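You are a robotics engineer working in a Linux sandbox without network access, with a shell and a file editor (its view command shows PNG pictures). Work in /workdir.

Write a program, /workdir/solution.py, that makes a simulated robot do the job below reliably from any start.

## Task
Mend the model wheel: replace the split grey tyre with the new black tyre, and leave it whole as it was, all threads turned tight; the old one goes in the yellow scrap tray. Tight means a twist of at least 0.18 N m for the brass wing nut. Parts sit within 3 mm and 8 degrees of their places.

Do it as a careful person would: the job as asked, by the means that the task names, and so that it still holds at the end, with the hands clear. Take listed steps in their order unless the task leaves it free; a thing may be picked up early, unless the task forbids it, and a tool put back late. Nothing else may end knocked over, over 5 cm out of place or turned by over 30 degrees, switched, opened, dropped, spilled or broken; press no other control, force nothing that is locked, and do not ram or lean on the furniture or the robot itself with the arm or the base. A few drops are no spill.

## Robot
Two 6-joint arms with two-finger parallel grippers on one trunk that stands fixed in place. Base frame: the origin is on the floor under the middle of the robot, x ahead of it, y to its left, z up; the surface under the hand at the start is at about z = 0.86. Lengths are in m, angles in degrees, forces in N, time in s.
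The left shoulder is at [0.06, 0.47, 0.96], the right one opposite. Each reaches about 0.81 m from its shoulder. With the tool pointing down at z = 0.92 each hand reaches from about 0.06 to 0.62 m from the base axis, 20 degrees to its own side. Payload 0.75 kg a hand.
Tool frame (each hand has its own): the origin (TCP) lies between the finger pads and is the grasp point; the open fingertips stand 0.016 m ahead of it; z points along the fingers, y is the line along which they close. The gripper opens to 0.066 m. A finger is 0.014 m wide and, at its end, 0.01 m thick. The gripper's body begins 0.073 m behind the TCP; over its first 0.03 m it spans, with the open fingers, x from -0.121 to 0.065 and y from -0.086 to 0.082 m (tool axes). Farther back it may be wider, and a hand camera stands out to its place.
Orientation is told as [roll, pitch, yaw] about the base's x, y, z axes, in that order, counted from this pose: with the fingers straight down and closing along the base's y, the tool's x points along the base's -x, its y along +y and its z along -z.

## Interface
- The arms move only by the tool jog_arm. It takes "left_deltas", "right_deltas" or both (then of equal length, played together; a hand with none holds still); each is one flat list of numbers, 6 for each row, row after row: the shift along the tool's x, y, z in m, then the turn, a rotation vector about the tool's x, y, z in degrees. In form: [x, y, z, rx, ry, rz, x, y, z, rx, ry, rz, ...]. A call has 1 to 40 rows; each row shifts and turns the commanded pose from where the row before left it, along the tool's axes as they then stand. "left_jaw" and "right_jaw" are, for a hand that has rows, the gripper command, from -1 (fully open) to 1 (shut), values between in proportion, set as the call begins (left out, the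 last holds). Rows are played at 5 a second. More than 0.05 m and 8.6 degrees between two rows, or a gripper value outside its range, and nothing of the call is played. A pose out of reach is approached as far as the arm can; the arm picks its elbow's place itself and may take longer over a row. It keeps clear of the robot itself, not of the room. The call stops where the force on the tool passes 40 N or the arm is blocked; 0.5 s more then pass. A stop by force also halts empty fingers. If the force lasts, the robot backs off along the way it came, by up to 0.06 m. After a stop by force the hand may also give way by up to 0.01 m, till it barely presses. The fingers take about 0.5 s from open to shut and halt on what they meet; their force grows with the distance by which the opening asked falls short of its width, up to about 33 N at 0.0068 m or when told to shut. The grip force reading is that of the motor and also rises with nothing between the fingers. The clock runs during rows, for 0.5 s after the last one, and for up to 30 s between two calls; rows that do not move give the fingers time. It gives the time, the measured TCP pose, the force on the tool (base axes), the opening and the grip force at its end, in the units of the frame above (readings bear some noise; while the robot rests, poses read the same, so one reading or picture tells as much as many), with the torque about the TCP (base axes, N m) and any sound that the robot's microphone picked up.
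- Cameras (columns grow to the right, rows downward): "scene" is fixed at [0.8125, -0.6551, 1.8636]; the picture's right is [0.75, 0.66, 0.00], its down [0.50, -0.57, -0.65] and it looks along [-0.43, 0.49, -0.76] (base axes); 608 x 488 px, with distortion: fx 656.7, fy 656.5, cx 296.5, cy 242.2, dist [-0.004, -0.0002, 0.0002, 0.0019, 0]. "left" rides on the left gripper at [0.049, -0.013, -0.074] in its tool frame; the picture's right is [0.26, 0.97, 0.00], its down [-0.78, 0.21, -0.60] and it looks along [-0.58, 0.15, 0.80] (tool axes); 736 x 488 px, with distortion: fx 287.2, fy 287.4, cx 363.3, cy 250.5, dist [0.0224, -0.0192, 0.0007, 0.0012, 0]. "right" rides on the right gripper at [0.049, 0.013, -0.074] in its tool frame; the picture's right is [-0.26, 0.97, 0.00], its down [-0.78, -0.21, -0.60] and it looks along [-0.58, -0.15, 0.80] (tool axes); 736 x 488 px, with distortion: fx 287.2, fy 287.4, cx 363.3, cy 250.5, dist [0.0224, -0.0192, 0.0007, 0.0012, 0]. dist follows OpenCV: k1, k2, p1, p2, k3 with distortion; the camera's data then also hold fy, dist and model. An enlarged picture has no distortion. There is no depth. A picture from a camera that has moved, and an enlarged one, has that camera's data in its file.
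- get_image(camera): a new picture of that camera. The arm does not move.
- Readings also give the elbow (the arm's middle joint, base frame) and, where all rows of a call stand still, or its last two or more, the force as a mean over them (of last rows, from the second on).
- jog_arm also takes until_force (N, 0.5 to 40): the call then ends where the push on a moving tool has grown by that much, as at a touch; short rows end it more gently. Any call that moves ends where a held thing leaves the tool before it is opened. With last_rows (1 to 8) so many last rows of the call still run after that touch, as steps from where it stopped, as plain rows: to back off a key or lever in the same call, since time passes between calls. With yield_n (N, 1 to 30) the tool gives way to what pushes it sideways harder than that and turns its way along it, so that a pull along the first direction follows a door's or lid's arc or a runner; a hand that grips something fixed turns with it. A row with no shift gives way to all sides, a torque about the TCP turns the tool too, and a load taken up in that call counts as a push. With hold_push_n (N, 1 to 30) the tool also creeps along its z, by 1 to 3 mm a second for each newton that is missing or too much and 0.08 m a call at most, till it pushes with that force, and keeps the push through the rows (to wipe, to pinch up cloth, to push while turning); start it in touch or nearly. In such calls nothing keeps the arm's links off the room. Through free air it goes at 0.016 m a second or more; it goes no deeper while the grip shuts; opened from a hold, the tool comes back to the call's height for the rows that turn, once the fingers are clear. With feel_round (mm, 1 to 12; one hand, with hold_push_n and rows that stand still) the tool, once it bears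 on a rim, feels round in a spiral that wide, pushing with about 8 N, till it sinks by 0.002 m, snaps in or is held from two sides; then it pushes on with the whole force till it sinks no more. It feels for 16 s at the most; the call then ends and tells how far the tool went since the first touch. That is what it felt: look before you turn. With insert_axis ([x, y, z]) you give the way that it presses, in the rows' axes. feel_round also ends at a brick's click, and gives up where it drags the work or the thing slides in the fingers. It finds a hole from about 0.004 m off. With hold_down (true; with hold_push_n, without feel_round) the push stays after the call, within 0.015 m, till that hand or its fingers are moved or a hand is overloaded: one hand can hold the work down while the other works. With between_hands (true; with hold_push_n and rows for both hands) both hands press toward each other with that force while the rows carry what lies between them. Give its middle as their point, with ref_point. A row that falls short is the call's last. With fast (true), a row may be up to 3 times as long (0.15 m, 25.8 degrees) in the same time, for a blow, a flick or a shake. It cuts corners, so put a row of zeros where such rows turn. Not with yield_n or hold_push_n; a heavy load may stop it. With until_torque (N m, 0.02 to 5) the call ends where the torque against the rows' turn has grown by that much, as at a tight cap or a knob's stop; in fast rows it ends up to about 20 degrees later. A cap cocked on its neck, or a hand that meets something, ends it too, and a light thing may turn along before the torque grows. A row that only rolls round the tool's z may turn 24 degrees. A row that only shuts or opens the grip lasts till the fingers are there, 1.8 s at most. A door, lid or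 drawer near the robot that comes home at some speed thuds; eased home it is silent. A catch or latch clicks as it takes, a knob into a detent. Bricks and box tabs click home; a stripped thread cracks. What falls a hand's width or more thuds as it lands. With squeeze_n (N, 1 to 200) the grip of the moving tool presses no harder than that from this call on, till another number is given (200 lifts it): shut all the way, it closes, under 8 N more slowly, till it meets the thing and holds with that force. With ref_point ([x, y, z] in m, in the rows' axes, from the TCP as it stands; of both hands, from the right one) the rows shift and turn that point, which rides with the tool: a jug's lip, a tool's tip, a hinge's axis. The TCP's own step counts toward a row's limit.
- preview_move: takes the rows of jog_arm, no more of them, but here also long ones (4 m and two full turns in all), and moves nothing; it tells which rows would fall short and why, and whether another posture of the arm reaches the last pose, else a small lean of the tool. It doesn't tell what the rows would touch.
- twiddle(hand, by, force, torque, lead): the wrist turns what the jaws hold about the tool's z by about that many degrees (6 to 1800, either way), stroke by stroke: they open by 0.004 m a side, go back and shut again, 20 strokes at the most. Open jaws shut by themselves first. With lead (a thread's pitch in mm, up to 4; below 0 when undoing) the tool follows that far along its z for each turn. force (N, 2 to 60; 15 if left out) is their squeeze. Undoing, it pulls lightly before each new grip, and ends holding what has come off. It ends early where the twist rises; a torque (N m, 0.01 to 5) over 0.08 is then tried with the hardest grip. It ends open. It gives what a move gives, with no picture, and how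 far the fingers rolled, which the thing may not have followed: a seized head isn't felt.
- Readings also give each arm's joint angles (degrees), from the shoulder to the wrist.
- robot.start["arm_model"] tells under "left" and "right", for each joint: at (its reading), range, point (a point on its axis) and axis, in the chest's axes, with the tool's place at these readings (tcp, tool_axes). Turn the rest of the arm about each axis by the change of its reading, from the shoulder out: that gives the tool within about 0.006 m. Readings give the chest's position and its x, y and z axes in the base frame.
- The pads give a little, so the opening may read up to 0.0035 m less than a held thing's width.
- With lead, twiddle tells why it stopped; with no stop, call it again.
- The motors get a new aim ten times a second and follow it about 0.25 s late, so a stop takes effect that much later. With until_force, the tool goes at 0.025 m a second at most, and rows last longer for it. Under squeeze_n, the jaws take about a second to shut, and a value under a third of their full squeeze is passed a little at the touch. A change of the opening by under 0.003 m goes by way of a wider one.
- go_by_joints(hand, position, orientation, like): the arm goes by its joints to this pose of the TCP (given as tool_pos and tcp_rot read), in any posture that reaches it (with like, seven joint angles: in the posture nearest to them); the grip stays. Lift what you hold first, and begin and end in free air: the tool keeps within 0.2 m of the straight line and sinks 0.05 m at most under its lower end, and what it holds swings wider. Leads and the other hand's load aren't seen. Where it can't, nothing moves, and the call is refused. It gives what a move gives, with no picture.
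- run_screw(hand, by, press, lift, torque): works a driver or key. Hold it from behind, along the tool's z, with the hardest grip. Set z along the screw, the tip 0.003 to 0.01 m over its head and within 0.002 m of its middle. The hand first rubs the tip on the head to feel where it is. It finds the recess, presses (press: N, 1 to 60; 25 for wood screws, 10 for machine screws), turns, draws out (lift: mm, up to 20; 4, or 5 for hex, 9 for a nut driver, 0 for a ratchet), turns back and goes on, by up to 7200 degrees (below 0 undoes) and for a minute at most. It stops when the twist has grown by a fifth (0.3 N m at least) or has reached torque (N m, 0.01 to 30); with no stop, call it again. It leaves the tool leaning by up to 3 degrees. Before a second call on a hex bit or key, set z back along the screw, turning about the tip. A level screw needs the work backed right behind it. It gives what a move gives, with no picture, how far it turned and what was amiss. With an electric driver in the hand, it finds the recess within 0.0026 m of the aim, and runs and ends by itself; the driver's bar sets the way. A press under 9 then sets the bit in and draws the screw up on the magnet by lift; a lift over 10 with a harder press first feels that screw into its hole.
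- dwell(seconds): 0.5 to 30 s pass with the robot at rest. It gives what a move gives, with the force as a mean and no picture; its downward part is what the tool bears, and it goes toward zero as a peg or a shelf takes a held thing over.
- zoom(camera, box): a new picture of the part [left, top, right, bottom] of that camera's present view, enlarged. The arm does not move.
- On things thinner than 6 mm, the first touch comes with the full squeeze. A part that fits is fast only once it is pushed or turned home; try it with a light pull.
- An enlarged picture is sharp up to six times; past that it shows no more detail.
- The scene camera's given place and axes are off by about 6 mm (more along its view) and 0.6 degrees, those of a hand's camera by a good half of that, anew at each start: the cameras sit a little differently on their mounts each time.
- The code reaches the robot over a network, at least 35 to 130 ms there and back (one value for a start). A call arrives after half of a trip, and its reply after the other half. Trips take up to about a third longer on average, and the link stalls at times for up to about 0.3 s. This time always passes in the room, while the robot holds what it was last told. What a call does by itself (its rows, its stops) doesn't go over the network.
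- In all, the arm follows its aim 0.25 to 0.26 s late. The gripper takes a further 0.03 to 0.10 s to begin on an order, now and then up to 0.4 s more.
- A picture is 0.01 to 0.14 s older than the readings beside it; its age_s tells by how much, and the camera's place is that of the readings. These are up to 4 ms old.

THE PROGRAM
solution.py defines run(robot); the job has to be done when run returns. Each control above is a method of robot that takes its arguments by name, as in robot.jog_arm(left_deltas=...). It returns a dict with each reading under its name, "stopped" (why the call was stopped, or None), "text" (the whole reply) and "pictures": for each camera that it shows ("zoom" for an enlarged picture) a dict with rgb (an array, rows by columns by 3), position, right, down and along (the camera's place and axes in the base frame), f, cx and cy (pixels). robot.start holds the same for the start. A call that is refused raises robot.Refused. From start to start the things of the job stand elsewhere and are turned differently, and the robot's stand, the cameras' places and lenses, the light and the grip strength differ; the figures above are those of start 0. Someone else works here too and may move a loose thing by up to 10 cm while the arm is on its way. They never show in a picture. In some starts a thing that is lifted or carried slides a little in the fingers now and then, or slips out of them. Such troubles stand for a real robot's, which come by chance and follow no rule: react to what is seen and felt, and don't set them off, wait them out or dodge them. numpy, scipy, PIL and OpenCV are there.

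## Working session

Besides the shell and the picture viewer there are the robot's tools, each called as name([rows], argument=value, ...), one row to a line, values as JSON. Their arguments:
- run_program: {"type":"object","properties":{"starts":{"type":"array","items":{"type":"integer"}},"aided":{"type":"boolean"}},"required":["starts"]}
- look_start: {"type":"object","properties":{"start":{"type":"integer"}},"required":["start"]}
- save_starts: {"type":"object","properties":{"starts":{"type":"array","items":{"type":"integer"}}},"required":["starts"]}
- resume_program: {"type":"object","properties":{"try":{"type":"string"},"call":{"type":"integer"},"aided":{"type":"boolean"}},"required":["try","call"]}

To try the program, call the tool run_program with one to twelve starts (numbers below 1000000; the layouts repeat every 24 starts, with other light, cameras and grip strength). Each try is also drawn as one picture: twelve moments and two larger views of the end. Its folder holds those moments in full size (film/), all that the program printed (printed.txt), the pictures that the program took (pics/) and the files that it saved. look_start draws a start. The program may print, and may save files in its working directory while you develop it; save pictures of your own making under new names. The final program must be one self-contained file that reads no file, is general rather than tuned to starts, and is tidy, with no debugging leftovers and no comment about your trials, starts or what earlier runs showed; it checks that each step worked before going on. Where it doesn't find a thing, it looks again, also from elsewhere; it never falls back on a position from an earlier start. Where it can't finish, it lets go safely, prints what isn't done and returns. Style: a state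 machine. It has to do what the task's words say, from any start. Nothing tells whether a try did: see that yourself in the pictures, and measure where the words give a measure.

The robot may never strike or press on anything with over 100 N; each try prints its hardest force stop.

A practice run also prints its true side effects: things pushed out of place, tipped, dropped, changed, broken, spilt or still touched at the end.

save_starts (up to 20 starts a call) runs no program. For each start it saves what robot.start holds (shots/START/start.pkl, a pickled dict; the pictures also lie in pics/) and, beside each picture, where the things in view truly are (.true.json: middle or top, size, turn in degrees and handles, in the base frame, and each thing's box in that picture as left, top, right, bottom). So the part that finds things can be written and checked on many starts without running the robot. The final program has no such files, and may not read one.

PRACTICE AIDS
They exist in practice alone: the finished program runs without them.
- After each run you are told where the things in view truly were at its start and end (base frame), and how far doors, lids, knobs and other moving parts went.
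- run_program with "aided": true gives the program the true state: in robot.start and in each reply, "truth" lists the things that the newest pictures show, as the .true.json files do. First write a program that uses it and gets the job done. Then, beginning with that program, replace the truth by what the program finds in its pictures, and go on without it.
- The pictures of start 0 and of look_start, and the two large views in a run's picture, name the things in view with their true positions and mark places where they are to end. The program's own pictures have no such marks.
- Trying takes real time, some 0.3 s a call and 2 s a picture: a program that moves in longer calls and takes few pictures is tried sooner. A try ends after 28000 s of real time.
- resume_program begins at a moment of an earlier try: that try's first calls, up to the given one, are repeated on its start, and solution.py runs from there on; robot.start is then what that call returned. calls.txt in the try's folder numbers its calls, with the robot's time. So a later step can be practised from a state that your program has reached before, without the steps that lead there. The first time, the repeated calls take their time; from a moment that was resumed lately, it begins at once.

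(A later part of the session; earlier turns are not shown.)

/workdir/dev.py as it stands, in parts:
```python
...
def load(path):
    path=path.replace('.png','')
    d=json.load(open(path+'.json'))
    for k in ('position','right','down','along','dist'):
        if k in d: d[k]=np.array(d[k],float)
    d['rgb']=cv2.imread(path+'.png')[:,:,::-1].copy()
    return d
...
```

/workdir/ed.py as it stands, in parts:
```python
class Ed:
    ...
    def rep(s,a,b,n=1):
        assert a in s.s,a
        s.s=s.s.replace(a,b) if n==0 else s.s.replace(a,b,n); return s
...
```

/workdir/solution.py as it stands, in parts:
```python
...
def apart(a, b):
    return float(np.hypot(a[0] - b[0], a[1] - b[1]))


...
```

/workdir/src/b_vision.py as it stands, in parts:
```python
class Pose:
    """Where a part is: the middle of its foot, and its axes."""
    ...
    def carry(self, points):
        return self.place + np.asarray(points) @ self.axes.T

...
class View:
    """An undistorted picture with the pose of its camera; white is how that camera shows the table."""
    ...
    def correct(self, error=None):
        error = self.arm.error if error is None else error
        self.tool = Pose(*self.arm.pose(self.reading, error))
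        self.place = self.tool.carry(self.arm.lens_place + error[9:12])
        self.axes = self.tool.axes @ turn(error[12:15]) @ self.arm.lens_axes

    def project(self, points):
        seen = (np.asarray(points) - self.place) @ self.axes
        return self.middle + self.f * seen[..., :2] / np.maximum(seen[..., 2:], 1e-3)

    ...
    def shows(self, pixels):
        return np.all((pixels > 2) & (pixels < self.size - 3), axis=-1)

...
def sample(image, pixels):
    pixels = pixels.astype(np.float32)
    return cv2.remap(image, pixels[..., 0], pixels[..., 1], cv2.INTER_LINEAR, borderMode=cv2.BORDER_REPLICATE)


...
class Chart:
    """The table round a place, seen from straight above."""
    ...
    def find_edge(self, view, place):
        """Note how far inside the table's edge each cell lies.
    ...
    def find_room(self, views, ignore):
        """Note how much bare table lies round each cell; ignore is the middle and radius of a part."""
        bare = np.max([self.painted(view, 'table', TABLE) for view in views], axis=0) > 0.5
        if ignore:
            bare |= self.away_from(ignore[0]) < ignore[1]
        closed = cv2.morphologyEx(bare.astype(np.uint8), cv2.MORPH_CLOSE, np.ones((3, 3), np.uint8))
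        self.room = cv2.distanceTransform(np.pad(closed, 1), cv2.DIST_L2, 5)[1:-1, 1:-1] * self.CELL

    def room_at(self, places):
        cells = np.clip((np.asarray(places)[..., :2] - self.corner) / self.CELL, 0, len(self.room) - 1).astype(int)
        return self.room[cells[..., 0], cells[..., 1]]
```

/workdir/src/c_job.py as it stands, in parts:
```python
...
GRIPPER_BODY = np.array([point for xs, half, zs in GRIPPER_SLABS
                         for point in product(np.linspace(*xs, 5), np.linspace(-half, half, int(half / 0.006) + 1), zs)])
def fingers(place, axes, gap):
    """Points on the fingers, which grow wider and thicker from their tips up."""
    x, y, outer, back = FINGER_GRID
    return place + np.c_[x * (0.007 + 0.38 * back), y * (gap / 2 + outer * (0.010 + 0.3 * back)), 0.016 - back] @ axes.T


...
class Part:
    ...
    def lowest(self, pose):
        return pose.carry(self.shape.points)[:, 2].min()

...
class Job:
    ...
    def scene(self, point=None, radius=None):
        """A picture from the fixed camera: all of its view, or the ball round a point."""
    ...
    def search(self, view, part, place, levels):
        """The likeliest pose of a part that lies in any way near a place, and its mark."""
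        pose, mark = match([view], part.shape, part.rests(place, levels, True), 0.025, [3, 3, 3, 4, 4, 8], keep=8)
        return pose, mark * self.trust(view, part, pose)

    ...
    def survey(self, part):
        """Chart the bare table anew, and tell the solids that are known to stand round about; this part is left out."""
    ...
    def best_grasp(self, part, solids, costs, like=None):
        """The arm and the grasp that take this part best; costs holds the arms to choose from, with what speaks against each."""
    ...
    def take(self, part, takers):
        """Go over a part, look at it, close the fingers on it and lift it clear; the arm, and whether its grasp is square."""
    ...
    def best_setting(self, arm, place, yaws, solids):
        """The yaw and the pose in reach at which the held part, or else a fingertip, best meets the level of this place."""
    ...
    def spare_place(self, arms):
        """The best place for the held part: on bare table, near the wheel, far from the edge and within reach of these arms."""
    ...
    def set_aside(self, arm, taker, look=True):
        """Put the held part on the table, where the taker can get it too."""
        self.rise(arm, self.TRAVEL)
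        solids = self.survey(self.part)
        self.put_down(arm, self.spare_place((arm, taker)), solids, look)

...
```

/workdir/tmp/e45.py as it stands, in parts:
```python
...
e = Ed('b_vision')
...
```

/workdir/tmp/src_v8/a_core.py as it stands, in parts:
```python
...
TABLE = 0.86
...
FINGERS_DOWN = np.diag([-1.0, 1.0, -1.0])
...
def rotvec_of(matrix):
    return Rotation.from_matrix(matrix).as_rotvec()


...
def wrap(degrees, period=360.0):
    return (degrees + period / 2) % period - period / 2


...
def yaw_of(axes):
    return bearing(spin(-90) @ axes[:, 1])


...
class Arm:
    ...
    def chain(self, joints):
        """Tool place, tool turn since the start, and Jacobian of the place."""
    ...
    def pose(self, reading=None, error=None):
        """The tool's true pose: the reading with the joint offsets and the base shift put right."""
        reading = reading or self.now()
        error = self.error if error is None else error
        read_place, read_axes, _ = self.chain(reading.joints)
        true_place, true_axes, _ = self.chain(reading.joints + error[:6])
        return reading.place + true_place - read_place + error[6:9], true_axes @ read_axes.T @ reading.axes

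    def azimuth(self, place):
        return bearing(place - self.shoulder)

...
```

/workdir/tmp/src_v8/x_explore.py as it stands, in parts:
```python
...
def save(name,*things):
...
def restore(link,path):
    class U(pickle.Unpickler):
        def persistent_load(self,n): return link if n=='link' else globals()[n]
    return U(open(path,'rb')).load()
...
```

View /workdir/tmp/s.png

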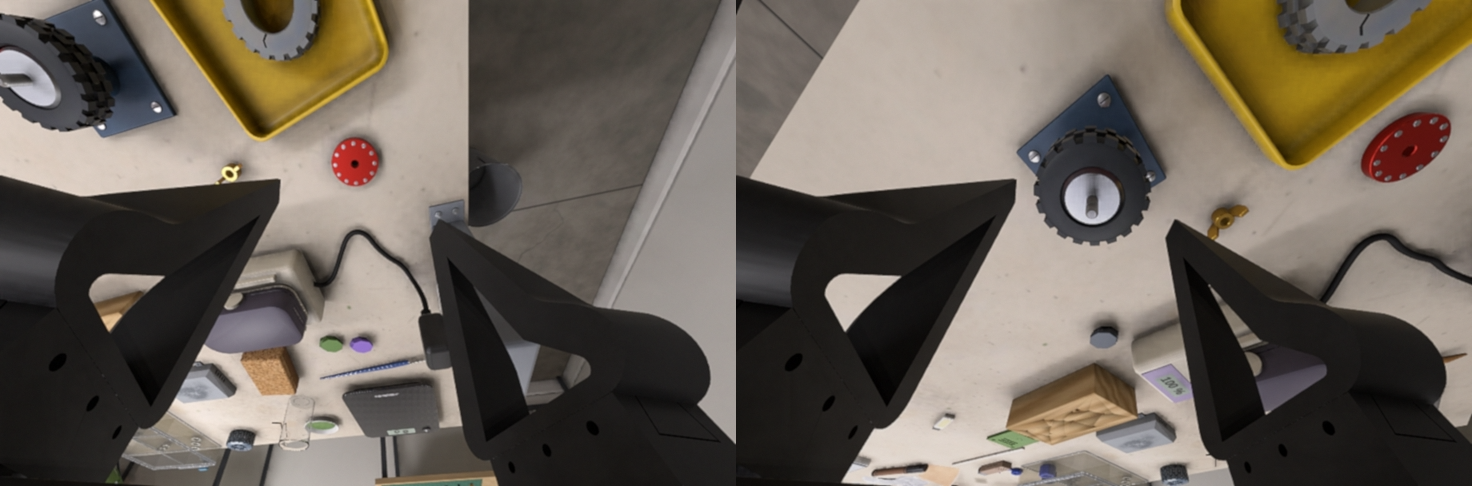

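```bash
cd /workdir; ls shots | tr '\n' ' '; echo; ls shots/9 shots/9/pics; python3 - <<'E'
import json,glob
for f in glob.glob('/workdir/shots/9/pics/*scene.true.json'):
    j=json.load(open(f)); print(type(j)); 
    for t in (j if isinstance(j,list) else j.get('things',j)): print(str(t)[:260])
E
cat lg.sh chk.sh; cat src/z_debug.py | head -80
```

```text
0 1 10 11 12 13 14 15 16 17 18 19 2 20 21 22 23 3 4 5 6 7 8 9 
shots/9:
pics
start.pkl

shots/9/pics:
000_left.json
000_left.png
000_left.true.json
000_right.json
000_right.png
000_right.true.json
000_scene.json
000_scene.png
000_scene.true.json
<class 'dict'>
{'name': 'new black tyre', 'centre': [0.459, -0.179, 0.872], 'size': [0.058, 0.058, 0.024], 'yaw': -6.0, 'tilt': 0, 'foot_top_z': [0.86, 0.884], 'box': [167, 386, 212, 433]}
{'name': 'red bead ring', 'centre': [0.4, 0.03, 0.922], 'size': [0.042, 0.042, 0.008], 'yaw': -90.0, 'tilt': 0, 'foot_top_z': [0.918, 0.926], 'box': [309, 303, 339, 331]}
{'name': 'brass wing nut', 'centre': [0.4, 0.03, 0.935], 'size': [0.034, 0.014, 0.017], 'yaw': -90.0, 'tilt': 0, 'foot_top_z': [0.926, 0.943], 'box': [312, 306, 335, 320]}
{'name': 'split grey tyre', 'centre': [0.4, 0.03, 0.906], 'size': [0.058, 0.058, 0.024], 'yaw': -90.0, 'tilt': 0, 'foot_top_z': [0.894, 0.918], 'box': [303, 302, 344, 345]}
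{'name': 'yellow scrap tray', 'top': [0.398, 0.171, 0.864], 'size': [0.11, 0.11], 'yaw': -76.0}
{'name': 'yellow scrap tray', 'centre': [0.398, 0.171, 0.872], 'size': [0.12, 0.12, 0.024], 'yaw': -76.0, 'tilt': 0, 'foot_top_z': [0.86, 0.884], 'box': [358, 264, 466, 359]}
{'name': 'failed grey print with shifted layers', 'centre': [0.556, -0.069, 0.867], 'size': [0.039, 0.03, 0.015], 'yaw': 164.0, 'tilt': 0, 'foot_top_z': [0.86, 0.875], 'box': [274, 439, 297, 473]}
{'name': 'right catch of the spare battery', 'centre': [0.596, 0.05, 0.919], 'moves': 'slides', 'axis': [1.0, 0.0, 0.0], 'now': -0.0, 'shut_open': [0.0, 0.003], 'box': [379, 443, 393, 449]}
{'name': 'spare drill battery', 'centre': [0.63, 0.05, 0.918], 'size': [0.065, 0.112, 0.034], 'yaw': 0.0, 'tilt': 0, 'foot_top_z': [0.901, 0.934], 'box': [349, 436, 450, 493]}
{'name': 'battery charger plug', 'centre': [0.65, 0.248, 0.96], 'size': [0.036, 0.04, 0.043], 'yaw': 0.0, 'tilt': 90, 'foot_top_z': [0.94, 0.98], 'box': [540, 416, 579, 457]}
{'name': 'battery charger cord', 'centre': [0.625, 0.19, 0.874], 'corners': [[0.578, 0.178, 0.863], [0.63, 0.115, 0.875], [0.655, 0.232, 0.875], [0.647, 0.238, 0.917]], 'top_z': 0.93, 'box': [449, 420, 545, 481]}
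{'name': 'battery charger', 'centre': [0.63, 0.03, 0.884], 'size': [0.095, 0.17, 0.048], 'yaw': 0.0, 'tilt': 0, 'foot_top_z': [0.86, 0.908], 'box': [303, 432, 454, 493]}
#!/bin/bash
# summary of a run's log without the jog lines
grep -v "  [a-z_<>]*/" runs/$1/log.txt | cut -c1-${2:-170}
#!/bin/bash
# mishaps and weak sightings of a run
for d in runs/$1_start*; do echo "--- $d $(grep -c . $d/log.txt) lines; spots $(grep -h '^#[0-9]* spot \[' $d/log.txt | sed 's/.*\[\(.*\) 0.05 *\].* \([^ ]*\)$/(\1|\2)/' | tr -s ' ' | tr '\n' ' ')"; grep -v "  [a-z_<>]*/" $d/log.txt | awk '/MISHAP/{print substr($0,1,110)} /SEE/ && !/search|calibrate|find_wheel/ {split($0,a,"m="); if (a[2]+0<0.42) print substr($0,1,110)}' | head -${2:-8}; done


import pickle, sys, time, traceback
np.set_printoptions(precision=1, suppress=True, linewidth=220)
DBG = {'job': None, 'off': np.zeros(3), 'n': 0, 'calls': 0, 'log': open('log.txt', 'w'), 'truth': {}, 't0': time.time()}
_call = Link.call
def _counted(self, control, **a):
    r = _call(self, control, **a); DBG['calls'] += 1
    for t in r.get('truth') or []:
        if 'centre' in t: DBG['truth'][t['name']] = (t, DBG['calls'])
    return r
Link.call = _counted
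def fmt(v):
    if isinstance(v, (float, np.floating)): return f'{v:.4f}'.rstrip('0') if abs(v) < 2 else f'{v:.1f}'
    if isinstance(v, np.ndarray) and np.abs(v).max() < 0.5: return np.array2string(v, precision=3)
    return str(v)
def note(*a):
    print(f"#{DBG['calls']}", *map(fmt, a), file=DBG['log'], flush=True)
def rel(p):
    j = DBG['job']
    return (p - (j.axle * [1, 1, 0] if j and j.axle is not None else 0)) * 1000
def trace(arm, rows, reply):
    n = arm.now()
    if not hasattr(arm, 'aim'): arm.aim = Reading(arm.link.robot.start, arm.side)
    for r in np.reshape(rows, (-1, 6)):
        arm.aim.place = arm.aim.place + arm.aim.axes @ r[:3]; arm.aim.axes = arm.aim.axes @ turn(np.radians(r[3:]))
    extra = [k for k in reply if 'reach' in k or 'sound' in k or 'heard' in k or 'micro' in k]
    if reply['stopped'] or any('reach' in k for k in extra): arm.aim = arm.now()
    p, R = arm.pose(); j = DBG['job']; az = arm.azimuth(p); M = spin(az).T
    who = [f.name for f in traceback.extract_stack()[-7:-2] if f.name not in ('jog', 'run', '<module>')][-3:]
    held = f" foot={rel(j.carried(arm).place)} lean={np.degrees((M @ R @ j.held.axes)[:2, 2])}" if j and j.held else f" p={rel(p)} lean={np.degrees(-(M @ R)[:2, 2])}"
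    note(' ', '/'.join(who), f"{arm.side[0]}{held} roll={wrap(yaw_of(R) - az):.0f} aim={M @ (arm.aim.place - n.place) * 1000} gap={n.gap * 1000:.1f} F={M @ n.force} Tz={n.torque[2]}", reply['stopped'] or '', [(k, reply[k]) for k in extra] or '')
NAMES = {id(NUT): 'brass wing nut', id(RING): 'red bead ring', id(TYRE): 'tyre', id(RIM): 'rim', id(WHEEL): 'wheel'}
def true_of(name):
    for k, (t, n) in DBG['truth'].items():
        if k.endswith(name) and n >= DBG['calls'] - 1: return t
def record(views, shape, pose):
    v = views[0]; DBG['n'] += 1; name = NAMES.get(id(shape), '?'); name = DBG['job'].part.name if name == 'tyre' else name; m = likeness(views, shape, pose); t = true_of(name)
    tr = f"| true {rel(np.array(t['centre']) + DBG['off']) - [0, 0, shape.middle[2] * 1000]} tilt {t['tilt']} yaw {t['yaw']}" if t else ''
    who = traceback.extract_stack()[-3].name
    note(f"SEE{DBG['n']}", who, name, rel(pose.carry(shape.middle) - shape.middle), f'tilt {pose.tilt:.1f} yaw {pose.yaw:.0f} m={m:.2f}', tr)
    im = np.ascontiguousarray((255 * (v.rgb / 255.) ** 0.8).astype(np.uint8)); P, U, N = shape.outline(v, pose)
    for u, q in zip(U, edges_near(v, shape, pose, 0.0004)[3]): cv2.circle(im, tuple(u.round().astype(int)), 2, (0, 255, 0) if q > 0.3 else (255, 0, 255), -1)
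    cv2.putText(im, f"{DBG['n']} #{DBG['calls']} {who} {name} {m:.2f}", (5, 28), 0, 0.9, (0, 255, 255), 2)
    cv2.imwrite(f"see{DBG['n']:03d}.jpg", im[:, :, ::-1])
    pickle.dump(dict(call=DBG['calls'], name=name, who=who, f=v.f, middle=v.middle, place=v.place, axes=v.axes, tool=(v.tool.place, v.tool.axes) if v.arm else None, pose=(pose.place, pose.axes), true=t, off=DBG['off'], white=v.white, m=m), open(f"see{DBG['n']:03d}.pkl", 'wb'))
def align(job):
    t = DBG['truth'].get('red bead ring')
    if t: DBG['off'] = (job.axle - t[0]['centre']) * [1, 1, 0]
    note('axle', job.axle * 1000, 'off', DBG['off'] * 1000)
def save(name, *things):
    class P(pickle.Pickler):
        def persistent_id(self, o):
            if isinstance(o, Link): return 'link'
            if isinstance(o, (type, Shape)):
                return next((k for k, v in globals().items() if v is o and k[0].isupper()), None)
        def reducer_override(self, o):
            if type(o).__name__ == 'View': return type(None), ()
            if globals().get(type(o).__name__) is type(o): return object.__new__, (type(o),), o.__dict__
            return NotImplemented
    P(open(name, 'wb')).dump(things)
def restore(link, path):
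    class U(pickle.Unpickler):
        def persistent_load(self, n): return link if n == 'link' else globals()[n]
    return U(open(path, 'rb')).load()
def enter(job, state):
    DBG['job'] = job
    line = f"== {state.__name__} call {DBG['calls']} t={job.link.reply['clock']:.0f} real={time.time() - DBG['t0']:.0f}"
    note(line)
    save(f"state{DBG['calls']}.pkl", job, state.__name__, DBG['off'])
```

```bash
cd /workdir; cat > tmp/tall.py <<'E'
import json,glob,os,sys,numpy as np
sys.path.insert(0,'/workdir')
from solution import *
JOB=('tyre','bead ring','wing nut','scrap tray','wheel rim')
def things(lay):
    T={}
    for f in glob.glob(f'/workdir/shots/{lay}/pics/*.true.json'):
        j=json.load(open(f))
        for t in j.get('things',j):
            if 'centre' in t and 'size' in t and 'foot_top_z' in t: T[t['name']]=t
    return T
lens_axes={'left':np.array([[0.26,0.97,0],[-0.78,0.21,-0.60],[-0.58,0.15,0.80]]).T}
if __name__=='__main__':
  for lay in range(24):
    T=things(lay); w=np.array(T['red bead ring']['centre']) if 'red bead ring' in T else None
    out=[]
    for n,t in T.items():
        if any(k in n for k in JOB) or t['foot_top_z'][1]<0.915: continue
        d=apart(t['centre'],w)-max(t['size'][:2])/2
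        if d<0.3: out.append(f"{n[:22]} {t['centre'][:2]} top{t['foot_top_z'][1]} d{d:.2f}")
    print(lay,w[:2],'; '.join(out))
E
python3 tmp/tall.py
```

```text
0 [ 0.4  -0.17] spare drill battery [0.63, -0.15] top0.934 d0.17
1 [ 0.4  -0.07] spare drill battery [0.63, -0.05] top0.934 d0.17
2 [0.4  0.03] spare drill battery [0.63, 0.05] top0.934 d0.17
3 [ 0.4  -0.07] spare drill battery [0.63, -0.05] top0.934 d0.17
4 [ 0.4  -0.07] spare drill battery [0.63, -0.05] top0.934 d0.17
5 [0.4  0.08] spare drill battery [0.63, 0.1] top0.934 d0.17
6 [0.4  0.08] spare drill battery [0.63, 0.1] top0.934 d0.17
7 [0.45 0.08] spare drill battery [0.68, 0.1] top0.934 d0.17
8 [ 0.45 -0.12] spare drill battery [0.68, -0.1] top0.934 d0.17
9 [0.4  0.03] spare drill battery [0.63, 0.05] top0.934 d0.17
10 [0.4  0.03] spare drill battery [0.63, 0.05] top0.934 d0.17
11 [0.4  0.03] spare drill battery [0.63, 0.05] top0.934 d0.17
12 [0.45 0.13] spare drill battery [0.68, 0.15] top0.934 d0.17
13 [ 0.4  -0.07] spare drill battery [0.63, -0.05] top0.934 d0.17
14 [0.4  0.03] spare drill battery [0.63, 0.05] top0.934 d0.17
15 [0.4  0.08] spare drill battery [0.63, 0.1] top0.934 d0.17
16 [0.4  0.03] spare drill battery [0.63, 0.05] top0.934 d0.17
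17 [ 0.4  -0.07] spare drill battery [0.63, -0.05] top0.934 d0.17
18 [0.4  0.13] spare drill battery [0.63, 0.15] top0.934 d0.17
19 [0.4  0.03] spare drill battery [0.63, 0.05] top0.934 d0.17
20 [0.4  0.08] spare drill battery [0.63, 0.1] top0.934 d0.17
21 [0.4  0.03] spare drill battery [0.63, 0.05] top0.934 d0.17
22 [ 0.4  -0.07] spare drill battery [0.63, -0.05] top0.934 d0.17
23 [0.45 0.08] spare drill battery [0.68, 0.1] top0.934 d0.17
```

```bash
cd /workdir; cat > tmp/tall2.py <<'E'
from tall import *
for lay in range(24):
    T=things(lay); w=np.array(T['red bead ring']['centre'])
    out=[]
    for n,t in T.items():
        if any(k in n for k in JOB) or t['foot_top_z'][1]<0.925 or 'spare drill' in n: continue
        out.append(f"{n[:20]} {(np.array(t['centre'])-w)[:2].round(2)} top{t['foot_top_z'][1]}")
    print(lay,w[:2],'tray',(np.array(T['yellow scrap tray']['centre'])-w)[:2].round(2) if 'yellow scrap tray' in T else None,'; '.join(out)[:200])
E
cd tmp; python3 tall2.py; sed -n 2,4p ../runs/044_start66/log.txt | cut -c1-220; grep -m3 "take/creep" ../runs/044_start66/log.txt | cut -c1-220; grep -m1 axle ../runs/044_start66/log.txt; grep -l -i "blocked" ../runs/04[0-4]*/log.txt ../runs/03[5-9]*/log.txt
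```

```text
0 [ 0.4  -0.17] tray [-0.01  0.18] battery charger plug [0.25 0.22] top0.98
1 [ 0.4  -0.07] tray [0.02 0.13] battery charger plug [0.25 0.22] top0.98
2 [0.4  0.03] tray [-0.02  0.14] battery charger plug [0.25 0.22] top0.98
3 [ 0.4  -0.07] tray [0.06 0.14] battery charger plug [0.25 0.22] top0.98
4 [ 0.4  -0.07] tray [0.   0.15] battery charger plug [0.25 0.22] top0.98
5 [0.4  0.08] tray [ 0.04 -0.22] battery charger plug [0.25 0.22] top0.98
6 [0.4  0.08] tray [-0.04  0.12] battery charger plug [0.25 0.22] top0.98
7 [0.45 0.08] tray [-0.02  0.16] battery charger plug [0.25 0.22] top0.98
8 [ 0.45 -0.12] tray [0.02 0.19] battery charger plug [0.25 0.22] top0.98
9 [0.4  0.03] tray [-0.    0.14] battery charger plug [0.25 0.22] top0.98
10 [0.4  0.03] tray [0.   0.14] battery charger plug [0.25 0.22] top0.98
11 [0.4  0.03] tray [-0.02  0.12] battery charger plug [0.25 0.22] top0.98
12 [0.45 0.13] tray [0.02 0.16] battery charger plug [0.25 0.22] top0.98
13 [ 0.4  -0.07] tray [0.05 0.15] battery charger plug [0.25 0.22] top0.98
14 [0.4  0.03] tray [0.01 0.16] battery charger plug [0.25 0.22] top0.98
15 [0.4  0.08] tray [-0.04  0.13] battery charger plug [0.25 0.22] top0.98
16 [0.4  0.03] tray [-0.01  0.16] battery charger plug [0.25 0.22] top0.98
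17 [ 0.4  -0.07] tray [0.06 0.17] battery charger plug [0.25 0.22] top0.98
18 [0.4  0.13] tray [-0.02  0.13] battery charger plug [0.25 0.22] top0.98
19 [0.4  0.03] tray [0.06 0.13] battery charger plug [0.25 0.22] top0.98
20 [0.4  0.08] tray [0.03 0.12] battery charger plug [0.25 0.22] top0.98
21 [0.4  0.03] tray [0.01 0.16] battery charger plug [0.25 0.22] top0.98
22 [ 0.4  -0.07] tray [0.08 0.16] battery charger plug [0.25 0.22] top0.98
23 [0.45 0.08] tray [0.04 0.12] battery charger plug [0.25 0.22] top0.98
#1   find_wheel/park/move l p=[ 301.5  418.8 1099.1] lean=[0.6 0.1] roll=12 aim=[-1.7  0.9  0.9] gap=65.8 F=[ 3.5 -0.1  1.9] Tz=0.03  
#2   find_wheel/park/move r p=[ 300.5 -422.4 1099.5] lean=[-0.  -1.1] roll=-11 aim=[-0.3  1.2  3.1] gap=66.3 F=[3.9 0.7 2.7] Tz=0.01  
#4 SEE1 sight_wheel wheel [387.2 134.1 857.3] tilt 0.4 yaw -0 m=0.73 
#186   take/creep/nudge l p=[  0.2   0.2 955.1] lean=[-2.6  0.1] roll=1 aim=[-1.1 -0.1 -2.9] gap=51.0 F=[ 0.5 -0.5  2.2] Tz=0.0  
#187   take/creep/nudge l p=[  0.1   0.3 952. ] lean=[-2.2  0.2] roll=1 aim=[-0.9 -0.1 -2.4] gap=51.0 F=[-0.9 -0.1  0.8] Tz=0.01  
#188   take/creep/nudge l p=[  0.7   0.1 950.9] lean=[-2.2  0.1] roll=1 aim=[-1.2 -0.4 -3.8] gap=51.0 F=[0.4 0.4 1.8] Tz=0.01  
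#4 axle [387.3 134.  860. ] off [0. 0. 0.]
../runs/036_start7/log.txt
```

```bash
cd /workdir/tmp; cat > tall3.py <<'E'
from tall import *
import re
LA={'l':np.array([[0.26,0.97,0],[-0.78,0.21,-0.60],[-0.58,0.15,0.80]]).T,'r':np.array([[-0.26,0.97,0],[-0.78,-0.21,-0.60],[-0.58,-0.15,0.80]]).T}
res=[]
for d in sorted(glob.glob('/workdir/runs/04[0-5]_start*')):
    s=int(d.split('start')[1]); w=np.array(things(s%24)['red bead ring']['centre'])*[1,1,0]
    best=(9,None)
    for f in glob.glob(d+'/pics/*zoom.json'):
        j=json.load(open(f)); c=np.array(j['position'])
        if c[2]>1.02: continue
        R=np.c_[j['right'],j['down'],j['along']]
        A=min((R@np.linalg.inv(LA[k]) for k in 'lr'),key=lambda A:A[2,2]); P=c-A@[0.049,0,-0.074]
        B=P+GRIPPER_BODY@A.T-w
        dist=np.linalg.norm(np.maximum(np.maximum([0.17,0.2]-B[:,:2],B[:,:2]-[0.33,0.27]),0),axis=1).min()
        best=min(best,(round(dist,3),(os.path.basename(f)[:3],(P-w).round(2).tolist(),round(yaw_of(A)))),key=lambda e:e[0])
    res.append((best[0],os.path.basename(d),best[1]))
for r in sorted(res)[:12]: print(r)
print(len(res))
E
python3 tall3.py; grep -i "blocked" ../runs/036_start7/log.txt | cut -c1-250
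```

```text
(np.float64(0.0), '040_start2', ('214', [0.09, 0.2, 0.92], 12))
(np.float64(0.0), '040_start9', ('673', [0.12, 0.17, 0.91], -47))
(np.float64(0.0), '041_start59', ('231', [0.06, 0.23, 0.91], -1))
(np.float64(0.0), '041_start62', ('529', [0.12, 0.21, 0.9], 1))
(np.float64(0.0), '041_start64', ('512', [0.11, 0.22, 0.91], -44))
(np.float64(0.0), '043_start10', ('742', [0.12, 0.14, 0.92], -28))
(np.float64(0.0), '043_start22', ('566', [0.08, 0.18, 0.92], -8))
(np.float64(0.0), '044_start70', ('441', [0.08, 0.18, 0.93], -9))
(np.float64(0.0), '044_start74', ('268', [0.09, 0.16, 0.91], 24))
(np.float64(0.0), '045_start79', ('285', [0.1, 0.16, 0.91], 9))
(np.float64(0.0), '045_start81', ('605', [0.12, 0.15, 0.91], 45))
(np.float64(0.0), '045_start83', ('298', [0.1, 0.18, 0.91], -3))
46
#198   attempt/undo_nut/roll_to l foot=[  0.2   1.2 929.8] lean=[-0.  -0.1] roll=40 aim=[0. 0. 0.] gap=19.5 F=[3.  1.6 1.1] Tz=-0.77 stopped in row 9 (left hand): the arm was blocked (hand on something outside); the commanded pose is now the measured
#198 MISHAP stopped in row 9 (left hand): the arm was blocked (hand on something outside); the commanded pose is now the measured one
#224   attempt/undo_nut/roll_to l foot=[  0.1   0.1 929.9] lean=[0.5 0.9] roll=35 aim=[0. 0. 0.] gap=18.6 F=[-2.8  0.8 -0.1] Tz=-0.73 stopped in row 7 (left hand): the arm was blocked (hand on something outside); the commanded pose is now the measure
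#224 MISHAP stopped in row 7 (left hand): the arm was blocked (hand on something outside); the commanded pose is now the measured one
#248   attempt/undo_nut/roll_to l foot=[  1.3   0.2 929.6] lean=[0.4 0.5] roll=38 aim=[0. 0. 0.] gap=19.1 F=[8.4 0.7 4.8] Tz=-0.76 stopped in row 7 (left hand): the arm was blocked (hand on something outside); the commanded pose is now the measured o
#248 MISHAP stopped in row 7 (left hand): the arm was blocked (hand on something outside); the commanded pose is now the measured one
#2003   put_down/roll_upright/move l foot=[ 96.1 135.7 881.7] lean=[ -1.7 -54.5] roll=88 aim=[0. 0. 0.] gap=40.8 F=[4.1 1.7 1.1] Tz=-0.26 stopped in row 4 (left hand): the arm was blocked (hand on something outside); the commanded pose is now the mea
#2003 MISHAP stopped in row 4 (left hand): the arm was blocked (hand on something outside); the commanded pose is now the measured one
```

```bash
cd /workdir/tmp; cat > tall4.py <<'E'
from tall import *
ims=[]
for lay in range(24):
  for cam in ('scene','left'):
    j=json.load(open(f'/workdir/shots/{lay}/pics/000_{cam}.json')); im=cv2.imread(f'/workdir/shots/{lay}/pics/000_{cam}.png')
    T=things(lay); w=np.array(T['red bead ring']['centre'])*[1,1,0]
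    R=np.c_[j['right'],j['down'],j['along']]
    def pr(p):
        s=(np.array(p)+w-j['position'])@R; return np.array([j['cx'],j['cy']])+j['f']*s[:2]/s[2]
    u=pr([0.22,0.23,0.92]); h=int(0.13*j['f']/np.linalg.norm(w+[0.22,0.23,0.92]-j['position']))
    if cam=='scene' and h<u[0]<im.shape[1]-h and h<u[1]<im.shape[0]-h*0.6:
        k=400/(2*h); M=np.array([[k,0,200-k*u[0]],[0,k,200-k*u[1]]]); c=cv2.warpAffine(im,M,(400,400),flags=cv2.INTER_CUBIC)
        for z,col in((0.86,(0,255,0)),):
            q=np.array([M@np.r_[pr([x,y,z]),1] for x,y in((0.17,0.2),(0.33,0.2),(0.33,0.27),(0.17,0.27))]).astype(int); cv2.polylines(c,[q],True,col,1)
        cv2.putText(c,str(lay),(3,16),0,0.6,(0,0,255),2); ims.append(c)
print(len(ims)); ims=ims[:6]
while len(ims)%3: ims.append(ims[0]*0)
cv2.imwrite('s.png',np.vstack([np.hstack(ims[i:i+3]) for i in range(0,len(ims),3)]))
E
python3 tall4.py
```

```text
2
```

View /workdir/tmp/s.png

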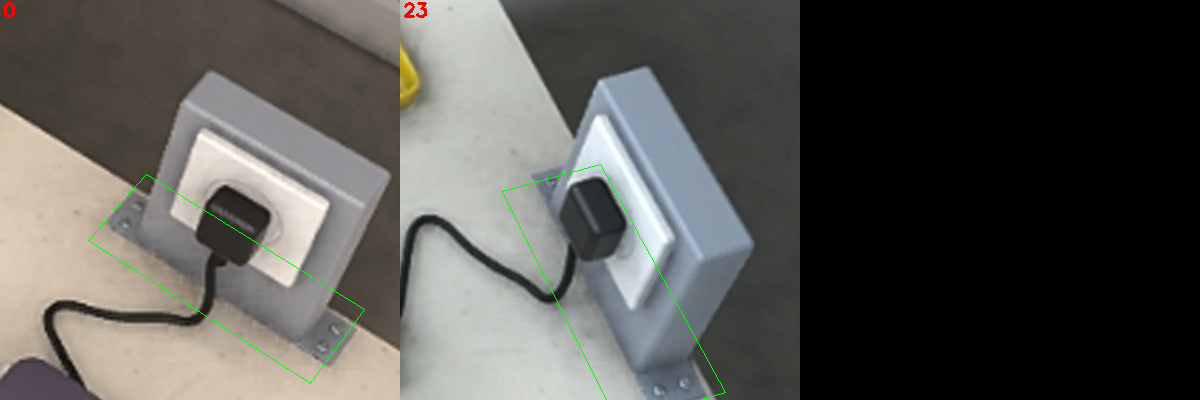

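```bash
cd /workdir; cat ds.py; cat build.py | head -30; cat ed.py | head -20; sed -n 80,130p src/z_debug.py | cut -c1-200; grep -h "survey/look" runs/044_start70/log.txt | cut -c1-90; ls -d runs/04[0-4]_start* | sed 's/runs.//' | tr '\n' ' '
```

```text
import pickle,glob,os,sys,json,numpy as np,cv2
os.makedirs('/workdir/tmp/w',exist_ok=True); _c=os.getcwd(); os.chdir('/workdir/tmp/w'); sys.path.insert(0,'/workdir')
import solution as S
from solution import *
os.chdir(_c); S.record=lambda *a:None; S.note=lambda *a:None
SH={'brass wing nut':NUT,'red bead ring':RING,'split grey tyre':TYRE,'new black tyre':TYRE,'grey tyre':TYRE,'black tyre':TYRE,'rim':RIM,'wheel':WHEEL}
def sees(run):
    return [dict(pickle.load(open(f,'rb')),n=int(f[-7:-4]),run=run) for f in sorted(glob.glob(f'/workdir/runs/{run}/see*.pkl'))]
_J={}
def picfile(d):
    run=d['run']
    if run not in _J: _J[run]=[(f,json.load(open(f))) for f in sorted(glob.glob(f'/workdir/runs/{run}/pics/*zoom.json'))]
    c=[(abs(j['f']-d['f'])+abs(j['cx']-d['middle'][0])+abs(j['cy']-d['middle'][1]),abs(int(os.path.basename(f).split('_')[0])-d['call']),f,j) for f,j in _J[run]]
    c=[x for x in c if x[0]<0.3]
    return min(c,key=lambda x:x[1])[2:]
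def view(d,white=None):
    f,j=picfile(d); A=d['axes']
    v=View(dict(rgb=cv2.imread(f[:-5]+'.png')[:,:,::-1].copy(),f=d['f'],cx=d['middle'][0],cy=d['middle'][1],position=d['place'],right=A[:,0],down=A[:,1],along=A[:,2]),whites(d,j))

    if d['tool']: v.tool=Pose(*d['tool'])
    return v
def whites(d,j):
    run=d['run']; W={c:white_of(cv2.imread(f'/workdir/runs/{run}/pics/000_{c}.png')[:,:,::-1]) for c in('left','right','scene')}
    if not d['tool']: return W['scene']
    t=Pose(*d['tool']); return W['left' if t.inverse().carry(d['place'])[1]<0 else 'right']
import sys
parts=[open(f'src/{n}.py').read() for n in ('a_core','b_vision','c_job')]
text=''.join(parts)
if len(sys.argv)>1 and sys.argv[1]=='final':
    text=''.join(l for l in text.splitlines(True) if not l.rstrip().endswith('#D'))
else:
    text+=open('src/z_debug.py').read()+''.join(open(f).read() for f in sys.argv[1:])
compile(text,'solution.py','exec'); open('solution.py','w').write(text)
class Ed:
    def __init__(s,f): s.f='/workdir/src/'+f+'.py'; s.s=open(s.f).read()
    def rep(s,a,b,n=1):
        assert a in s.s,a
        s.s=s.s.replace(a,b) if n==0 else s.s.replace(a,b,n); return s
    def between(s,a,b,new):
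        i=s.s.index(a); j=s.s.index(b,i+1) if b else len(s.s); s.s=s.s[:i]+new+s.s[j:]; return s
    def save(s): open(s.f,'w').write(s.s)
#158   set_aside/survey/look r foot=[ -0.9   0.  975.1] lean=[-0.9 -0.2] roll=110 aim=[-0.
#179   take/survey/look r p=[ -17.9 -105.6  914.6] lean=[-1.3  0.1] roll=-0 aim=[ 0.6  1.7
#221   set_aside/survey/look r foot=[ -1.8  -1.1 971.3] lean=[-1.6 -0.1] roll=-4 aim=[-0.1
#244   take/survey/look r p=[  -1.7 -178.2  898.3] lean=[0.2 0.8] roll=-0 aim=[ 1.7 -0.9  
#296   set_aside/survey/look r foot=[ -1.   -1.5 971.1] lean=[-3.1 -0.1] roll=-5 aim=[-0.3
#319   take/survey/look r p=[-49.6  92.  924.2] lean=[-2.4  0.1] roll=0 aim=[-0.1 -0.4 13.
#406   take/survey/look r p=[ -0.9   2.8 984.9] lean=[ 0.  -0.3] roll=0 aim=[ 0.8 -2.4 -1.
#491   take/survey/look r p=[ -1.4   2.5 961.9] lean=[-0.4 -0.1] roll=0 aim=[ 1.2 -0.3 12.
#549   take/survey/look r p=[ -0.8   0.6 954.4] lean=[0.1 0.5] roll=-0 aim=[ 1.4 -2.2  9. 
040_start16 040_start2 040_start9 041_start54 041_start55 041_start56 041_start57 041_start58 041_start59 041_start60 041_start61 041_start62 041_start63 041_start64 041_start65 042_start54 042_start57 043_start10 043_start19 043_start22 043_start3 043_start6 044_start66 044_start67 044_start68 044_start69 044_start70 044_start71 044_start72 044_start73 044_start74 044_start75 044_start76 044_start77 
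```

```bash
mkdir -p /workdir/tmp/off; cd /workdir/tmp/off; cat > mk.sh <<'E'
cat /workdir/src/{a_core,b_vision,c_job,z_debug}.py > /workdir/tmp/off/dbg.py
E
bash mk.sh; cat > prep.py <<'E'
"""cache, for each set_aside survey of the debug runs, the job with its chart"""
import glob,os,json,sys,re
import dbg
from dbg import *
dbg.record=lambda *a:None; dbg.note=lambda *a:None
R='/workdir/runs/'
def zooms(run):
    L=sorted(int(os.path.basename(f).split('_')[0]) for f in glob.glob(R+f'{run}/pics/*zoom.json'))
    C=[int(l.split()[0]) for l in open(R+f'{run}/calls.txt') if l.split()[-1]=='zoom']
    return dict(zip(C,L))
def pic(run,n):
    f=R+f'{run}/pics/{n:03d}_zoom'; j=json.load(open(f+'.json')); j['rgb']=cv2.imread(f+'.png')[:,:,::-1].copy(); return j
class L: pass
def states(run): return sorted(int(os.path.basename(f)[5:-4]) for f in glob.glob(R+f'{run}/state*.pkl'))
def hand(run,n,arm):
    from scipy.optimize import least_squares
    h=View(pic(run,n),arm.white); A=h.axes@arm.lens_axes.T; P=h.place-A@arm.lens_place
    s0=json.load(open(R+f'{run}/pics/000_{arm.side}.json')); A0=np.c_[s0['right'],s0['down'],s0['along']]@arm.lens_axes.T
    def f(q):
        pl,ax,_=arm.chain(q); return np.r_[(pl-P)*5,rotvec_of(ax@A0@A.T),1e-3*(q-arm.rest)]
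    q=min((least_squares(f,arm.rest+[0,0,0,0,0,d]) for d in(0,2,-2)),key=lambda r:r.cost).x
    r=object.__new__(Reading); r.place,r.axes,r.joints=P,A,q
    h.arm,h.reading=arm,r; h.correct(); return h
def cases(run):
    Z=zooms(run); ns=states(run); lines=open(R+run+'/log.txt').read().splitlines()
    for i,l in enumerate(lines):
        if 'survey/look' not in l: continue
        c=int(l.split()[0][1:]); side='left' if l.split()[2]=='l' else 'right'; kind=l.split()[1].split('/')[0]
        later=[n for n in ns if n>=c]; earlier=[n for n in ns if n<c]
        if not later: continue
        job=restore(L,R+f'{run}/state{later[0]}.pkl')[0]; before=restore(L,R+f'{run}/state{earlier[-1]}.pkl')[0]
        m=next((re.search(r'SEE\d+ (?:in_hand|spot) (.*?) \[',x) for x in lines[i:] if re.search(r'SEE\d+ (in_hand|spot) ',x)),None)
        if not m: continue
        part=next((p for p in job.parts if p.name in m.group(1)),None)
        arm=[a for a in job.arms if a.side==side][0]
        views=[View(pic(run,Z[c-1]),job.scene_white),hand(run,Z[c+1],arm)]
        if kind=='take':
            for p,q in zip(job.parts,before.parts): p.pose=q.pose
            if part is None or part.pose is None or part.lowest(part.pose)>0.88: continue
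        job.chart=Chart(job.axle,0.34); job.chart.find_edge(View(pic(run,Z[min(Z)]),job.scene_white),job.axle)
        job.part=part
        job.chart.find_room(views,None if kind!='take' else (part.pose.carry(part.shape.middle), part.radius + 0.008))
        px=[(v.project(np.dstack([job.chart.places,np.full(job.chart.places.shape[:2],TABLE)])),v) for v in views]
        job.tops=[sample(v.rgb,p)*v.shows(p)[...,None] for p,v in px]
        save(f'c_{run}_{c:04d}_{kind}.pkl',job,side)
if __name__=='__main__':
    from multiprocessing import Pool
    runs=[os.path.basename(d) for d in sorted(glob.glob(R+'04[14]_start*'))]
    Pool(os.cpu_count()).map(cases,runs)
E
time python3 prep.py; ls c_*set_aside* | wc -l; ls c_*take* | wc -l; nproc
```

```text
29
38
2
real	0m13.431s
user	0m23.796s
sys	0m0.924s
```

```bash
cd /workdir/tmp/off; sed -i "s#if 'survey/look' not in l: continue#if 'survey/look' not in l and 'ground/look' not in l: continue#" prep.py; python3 prep.py; ls c_*set_aside* | wc -l; ls c_*take* | wc -l
cat > ev.py <<'E'
import glob,sys
import dbg
from dbg import *
dbg.record=lambda *a:None; dbg.note=lambda *a:None
class L: pass
BOXES=np.array([[0.195,0.238,0.305,0.272],[0.228,0.195,0.272,0.24]])
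def post(job,place,axes):
    B=(place+GRIPPER_BODY@axes.T-job.axle)[:,:2]
    return min(np.maximum(b[:2]-B,B-b[2:]).max(axis=1).min() for b in BOXES)
def solids_of(job,part,held):
    class A:
        def look(s): return None
    job.scene=lambda:None; job.busy=A(); fr=job.chart.find_room; job.chart.find_room=lambda *a:None; job.held=held
    return job.survey(part)
ims=[]
for f in sorted(glob.glob('c_*set_aside.pkl')):
    job,side=restore(L,f); arm=[a for a in job.arms if a.side==side][0]; part=job.part
    if part is None: continue
    job.width=part.width
    solids=solids_of(job,part,Pose([0,0,0.010+part.handle],FINGERS_DOWN))
    place=job.spare_place((arm,job.main))
    yaw,tp,ax=job.best_setting(arm,place,arm.azimuth(place)+np.arange(-150,151,15),solids)
    ch=job.chart; cell=tuple(((place[:2]-ch.corner)/ch.CELL+0.5).astype(int))
    print(f[6:20].ljust(14),part.name[:6],side[0],job.main.side[0],'wy %5.2f'%job.axle[1],'place %5.0f %5.0f'%tuple((place-job.axle)[:2]*1000),'room %3.0f edge %4.0f'%((ch.room[cell]-part.radius)*1000,ch.inland[cell]*1000),'roll %4.0f lean %2.0f'%(wrap(yaw-arm.azimuth(place)),180-Pose(tp,ax).tilt),'post %4.0f'%(post(job,tp,ax)*1000))
E
python3 ev.py > base.txt; awk '$NF<75' base.txt; wc -l base.txt; awk '{for(i=1;i<=NF;i++) if($i=="edge") print $(i+1)}' base.txt | sort -n | head -12 | tr '\n' ' '
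```

```text
61
72
start54_0174_s wing n l l wy  0.07 place    78    72 room  37 edge  102 roll    0 lean  0 post   74
start54_0239_s grey t l l wy  0.07 place    80   152 room  37 edge  105 roll    0 lean  0 post   46
start54_0327_s grey t l l wy  0.07 place   122   132 room  28 edge   61 roll    0 lean  0 post   31
start57_0200_s wing n l l wy  0.02 place   110   144 room  35 edge   75 roll    0 lean  0 post   31
start58_0240_s bead r l l wy  0.03 place   122   162 room  34 edge  104 roll    0 lean  0 post   15
start59_0232_s bead r l l wy  0.03 place   104   106 room  35 edge  160 roll    0 lean  0 post   48
start60_0204_s bead r l l wy  0.13 place    86    62 room  33 edge  178 roll    0 lean  0 post   74
start62_0211_s bead r l l wy  0.03 place   130   180 room  35 edge   80 roll    0 lean  0 post   -2
start63_0220_s bead r l l wy  0.09 place    74   150 room  35 edge  120 roll    0 lean  0 post   53
start64_0237_s bead r l l wy  0.03 place   114   174 room  35 edge   80 roll   15 lean  0 post   10
start66_0213_s bead r l l wy  0.13 place   100    90 room  35 edge  176 roll    0 lean  0 post   59
start69_0230_s bead r l l wy  0.03 place   128   124 room  33 edge  110 roll    0 lean  0 post   26
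start74_0208_s bead r l l wy  0.03 place    94   134 room  25 edge   47 roll   30 lean  0 post   30
start77_0220_s bead r l l wy  0.08 place   104   116 room  48 edge  150 roll    0 lean  0 post   48
61 base.txt
43 44 46 46 47 48 53 54 56 61 64 75 
```

```bash
cd /workdir; cp -r src tmp/src_v8b; diff -r src tmp/src_v8 && echo same; python3 - <<'E'
from ed import Ed
Ed('c_job').rep("- 0.5 * away - 4 * np.maximum(0.105 - away, 0) - (room < radius + 0.005))","- 0.5 * away - 4 * np.abs(away - away.clip(0.105, 0.16)) - (room < radius + 0.005))").save()
E
cd tmp/off; bash mk.sh; python3 ev.py > v1.txt; diff base.txt v1.txt | grep '^[<>]' | sort -k2,2 -s | cut -c1-120; awk '{print $NF}' v1.txt | sort -n | head -8 | tr '\n' ' '
```

```text
same
< start54_0239_s grey t l l wy  0.07 place    80   152 room  37 edge  105 roll    0 lean  0 post   46
> start54_0239_s grey t l l wy  0.07 place    72   144 room  27 edge  112 roll    0 lean  0 post   53
< start54_0327_s grey t l l wy  0.07 place   122   132 room  28 edge   61 roll    0 lean  0 post   31
> start54_0327_s grey t l l wy  0.07 place    96   124 room  10 edge   87 roll  -30 lean  0 post   47
< start56_0318_s grey t r r wy -0.12 place    92  -152 room  31 edge  221 roll    0 lean  0 post  256
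> start56_0318_s grey t r r wy -0.12 place    92  -132 room  19 edge  221 roll    0 lean  0 post  236
< start57_0200_s wing n l l wy  0.02 place   110   144 room  35 edge   75 roll    0 lean  0 post   31
> start57_0200_s wing n l l wy  0.02 place   116   108 room  35 edge   78 roll    0 lean  0 post   37
< start58_0240_s bead r l l wy  0.03 place   122   162 room  34 edge  104 roll    0 lean  0 post   15
> start58_0240_s bead r l l wy  0.03 place    94    48 room  34 edge  218 roll    0 lean  4 post   80
< start61_0332_s grey t r r wy -0.07 place    22  -184 room  37 edge  155 roll    0 lean  0 post  283
> start61_0332_s grey t r r wy -0.07 place    22  -158 room  21 edge  155 roll    0 lean  0 post  253
< start62_0211_s bead r l l wy  0.03 place   130   180 room  35 edge   80 roll    0 lean  0 post   -2
> start62_0211_s bead r l l wy  0.03 place   116   110 room  18 edge  129 roll   45 lean  0 post   27
< start63_0220_s bead r l l wy  0.09 place    74   150 room  35 edge  120 roll    0 lean  0 post   53
> start63_0220_s bead r l l wy  0.09 place    70   144 room  30 edge  126 roll    0 lean  0 post   56
< start64_0237_s bead r l l wy  0.03 place   114   174 room  35 edge   80 roll   15 lean  0 post   10
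> start64_0237_s bead r l l wy  0.03 place    98   126 room  16 edge  101 roll   45 lean  0 post   17
< start65_0359_s grey t r r wy -0.07 place   -14  -180 room  35 edge  108 roll    0 lean  0 post  274
> start65_0359_s grey t r r wy -0.07 place    28  -148 room  31 edge  150 roll  -15 lean  0 post  252
< start69_0230_s bead r l l wy  0.03 place   128   124 room  33 edge  110 roll    0 lean  0 post   26
> start69_0230_s bead r l l wy  0.03 place   106   120 room  17 edge  122 roll   15 lean  0 post   44
< start70_0221_s bead r r r wy -0.07 place     0  -176 room  40 edge  115 roll    0 lean  0 post  271
> start70_0221_s bead r r r wy -0.07 place    98   -38 room  36 edge   85 roll    0 lean  0 post  125
< start70_0296_s grey t r r wy -0.07 place    58  -246 room  36 edge   93 roll    0 lean  0 post  350
> start70_0296_s grey t r r wy -0.07 place   100   -34 room  33 edge   83 roll    0 lean  0 post  121
< start71_0266_s bead r l l wy  0.08 place   -62   210 room  34 edge   54 roll    0 lean  0 post  131
> start71_0266_s bead r l l wy  0.08 place   -72   142 room  24 edge   46 roll    0 lean  0 post  147
< start73_0219_s bead r r r wy -0.07 place    -6  -162 room  37 edge  114 roll    0 lean  0 post  256
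> start73_0219_s bead r r r wy -0.07 place    -8  -160 room  35 edge  112 roll    0 lean  0 post  253
< start74_0208_s bead r l l wy  0.03 place    94   134 room  25 edge   47 roll   30 lean  0 post   30
> start74_0208_s bead r l l wy  0.03 place    96   128 room  26 edge   47 roll   60 lean  0 post   22
< start75_0296_s grey t r r wy -0.07 place    94  -150 room  37 edge  190 roll    0 lean  0 post  249
> start75_0296_s grey t r r wy -0.07 place    94  -130 room  24 edge  210 roll    0 lean  0 post  227
< start77_0298_s grey t l l wy  0.08 place    -8   170 room  35 edge   95 roll    0 lean  0 post   95
> start77_0298_s grey t l l wy  0.08 place   -10   160 room  28 edge  105 roll   30 lean  0 post   82
17 22 27 37 44 47 48 48 
```

```bash
cd /workdir; cp tmp/src_v8/c_job.py src/c_job.py; python3 - <<'E'
from ed import Ed
e=Ed('c_job')
e.rep('''        """What speaks against this pose of the hand, in degrees of lean: crowded fingers and a strained wrist."""
        points = np.vstack([fingers(place, axes, gap) for gap in gaps] + [place + GRIPPER_BODY @ axes.T])
''','''        """What speaks against this pose of the hand, in degrees of lean.

        That is crowded fingers, a strained wrist, and a gripper that hangs far out over other things, which may be tall.
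        """
        body = place + GRIPPER_BODY @ axes.T
        overhang = (np.hypot(*(body - self.axle)[:, :2].T) * (self.chart.room_at(body) < 0.01)).max()
        points = np.vstack([fingers(place, axes, gap) for gap in gaps] + [body])
''')
e.rep("+ roll / 20 + 100 * (roll > 160) + 3 * max(0, 25 - bend, bend - 110))","+ 300 * np.clip(overhang - 0.25, 0, 0.05) + roll / 20 + 100 * (roll > 160) + 3 * max(0, 25 - bend, bend - 110))")
e.save()
E
cd tmp/off; cat >> ev.py <<'E'
for f in sorted(glob.glob('c_*take.pkl')):
    job,side=restore(L,f); part=job.part
    solids=solids_of(job,part,None)
    try: arm,g=job.best_grasp(part,solids,{a:0 if a is job.main else 55 for a in job.arms})
    except Mishap as m: print(f,m); continue
    ch=job.chart; pts=fingers(g.place,g.axes,g.opening); room=ch.room_at(pts[pts[:,2]<0.885]).min()
    print(f[6:20].ljust(14),part.name[:6],arm.side[0],job.main.side[0],'wy %5.2f'%job.axle[1],'at %5.0f %5.0f'%tuple((g.place-job.axle)[:2]*1000),'room %3.0f'%(room*1000),'roll %4.0f lean %2.0f'%(wrap(yaw_of(g.axes)-arm.azimuth(g.place)),180-Pose(g.place,g.axes).tilt),'post %4.0f'%(post(job,g.place,g.axes)*1000))
E
cat /workdir/tmp/src_v8/{a_core,b_vision,c_job,z_debug}.py > dbg.py; python3 ev.py > base.txt; bash mk.sh; python3 ev.py > v2.txt; wc -l base.txt; paste -d'\n' base.txt v2.txt | awk 'NR%2{a=$0;next} a!=$0{n=split($0,b," "); print a, " -> ", b[n-8],b[n-7],b[n-6],b[n-4],b[n-2],b[n]}' | tr -s ' ' | cut -c1-150; awk '{print $NF}' v2.txt | sort -n | head -8 | tr '\n' ' '
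```

```text
133 base.txt
start54_0327_s grey t l l wy 0.07 place 122 132 room 28 edge 61 roll 0 lean 0 post 31 -> 28 edge 61 -30 0 32
start56_0318_s grey t r r wy -0.12 place 92 -152 room 31 edge 221 roll 0 lean 0 post 256 -> 31 edge 221 45 0 220
start57_0200_s wing n l l wy 0.02 place 110 144 room 35 edge 75 roll 0 lean 0 post 31 -> 35 edge 75 -105 0 47
start58_0240_s bead r l l wy 0.03 place 122 162 room 34 edge 104 roll 0 lean 0 post 15 -> 34 edge 104 -45 0 22
start62_0211_s bead r l l wy 0.03 place 130 180 room 35 edge 80 roll 0 lean 0 post -2 -> 35 edge 80 -60 0 12
start64_0237_s bead r l l wy 0.03 place 114 174 room 35 edge 80 roll 15 lean 0 post 10 -> 35 edge 80 -75 0 23
start65_0359_s grey t r r wy -0.07 place -14 -180 room 35 edge 108 roll 0 lean 0 post 274 -> 35 edge 108 30 0 249
start69_0230_s bead r l l wy 0.03 place 128 124 room 33 edge 110 roll 0 lean 0 post 26 -> 33 edge 110 -30 0 29
start71_0266_s bead r l l wy 0.08 place -62 210 room 34 edge 54 roll 0 lean 0 post 131 -> 34 edge 54 -45 0 166
start62_0389_t black r l wy 0.03 at 64 -210 room 61 roll -6 lean 0 post 310 -> -210 room 61 9 0 291
start64_0437_t bead r l l wy 0.03 at 117 144 room 22 roll 3 lean 0 post 27 -> 144 room 12 -87 0 41
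start69_0448_t bead r l l wy 0.03 at 128 123 room 18 roll 5 lean 0 post 31 -> 123 room 14 -25 0 29
start71_0461_t bead r l l wy 0.08 at -62 210 room 18 roll -2 lean 0 post 133 -> 210 room 14 -47 0 167
start74_0490_t bead r l l wy 0.03 at 94 135 room 0 roll 35 lean 0 post 20 -> 135 room 4 -85 0 56
-2 12 22 23 29 29 30 32 
```

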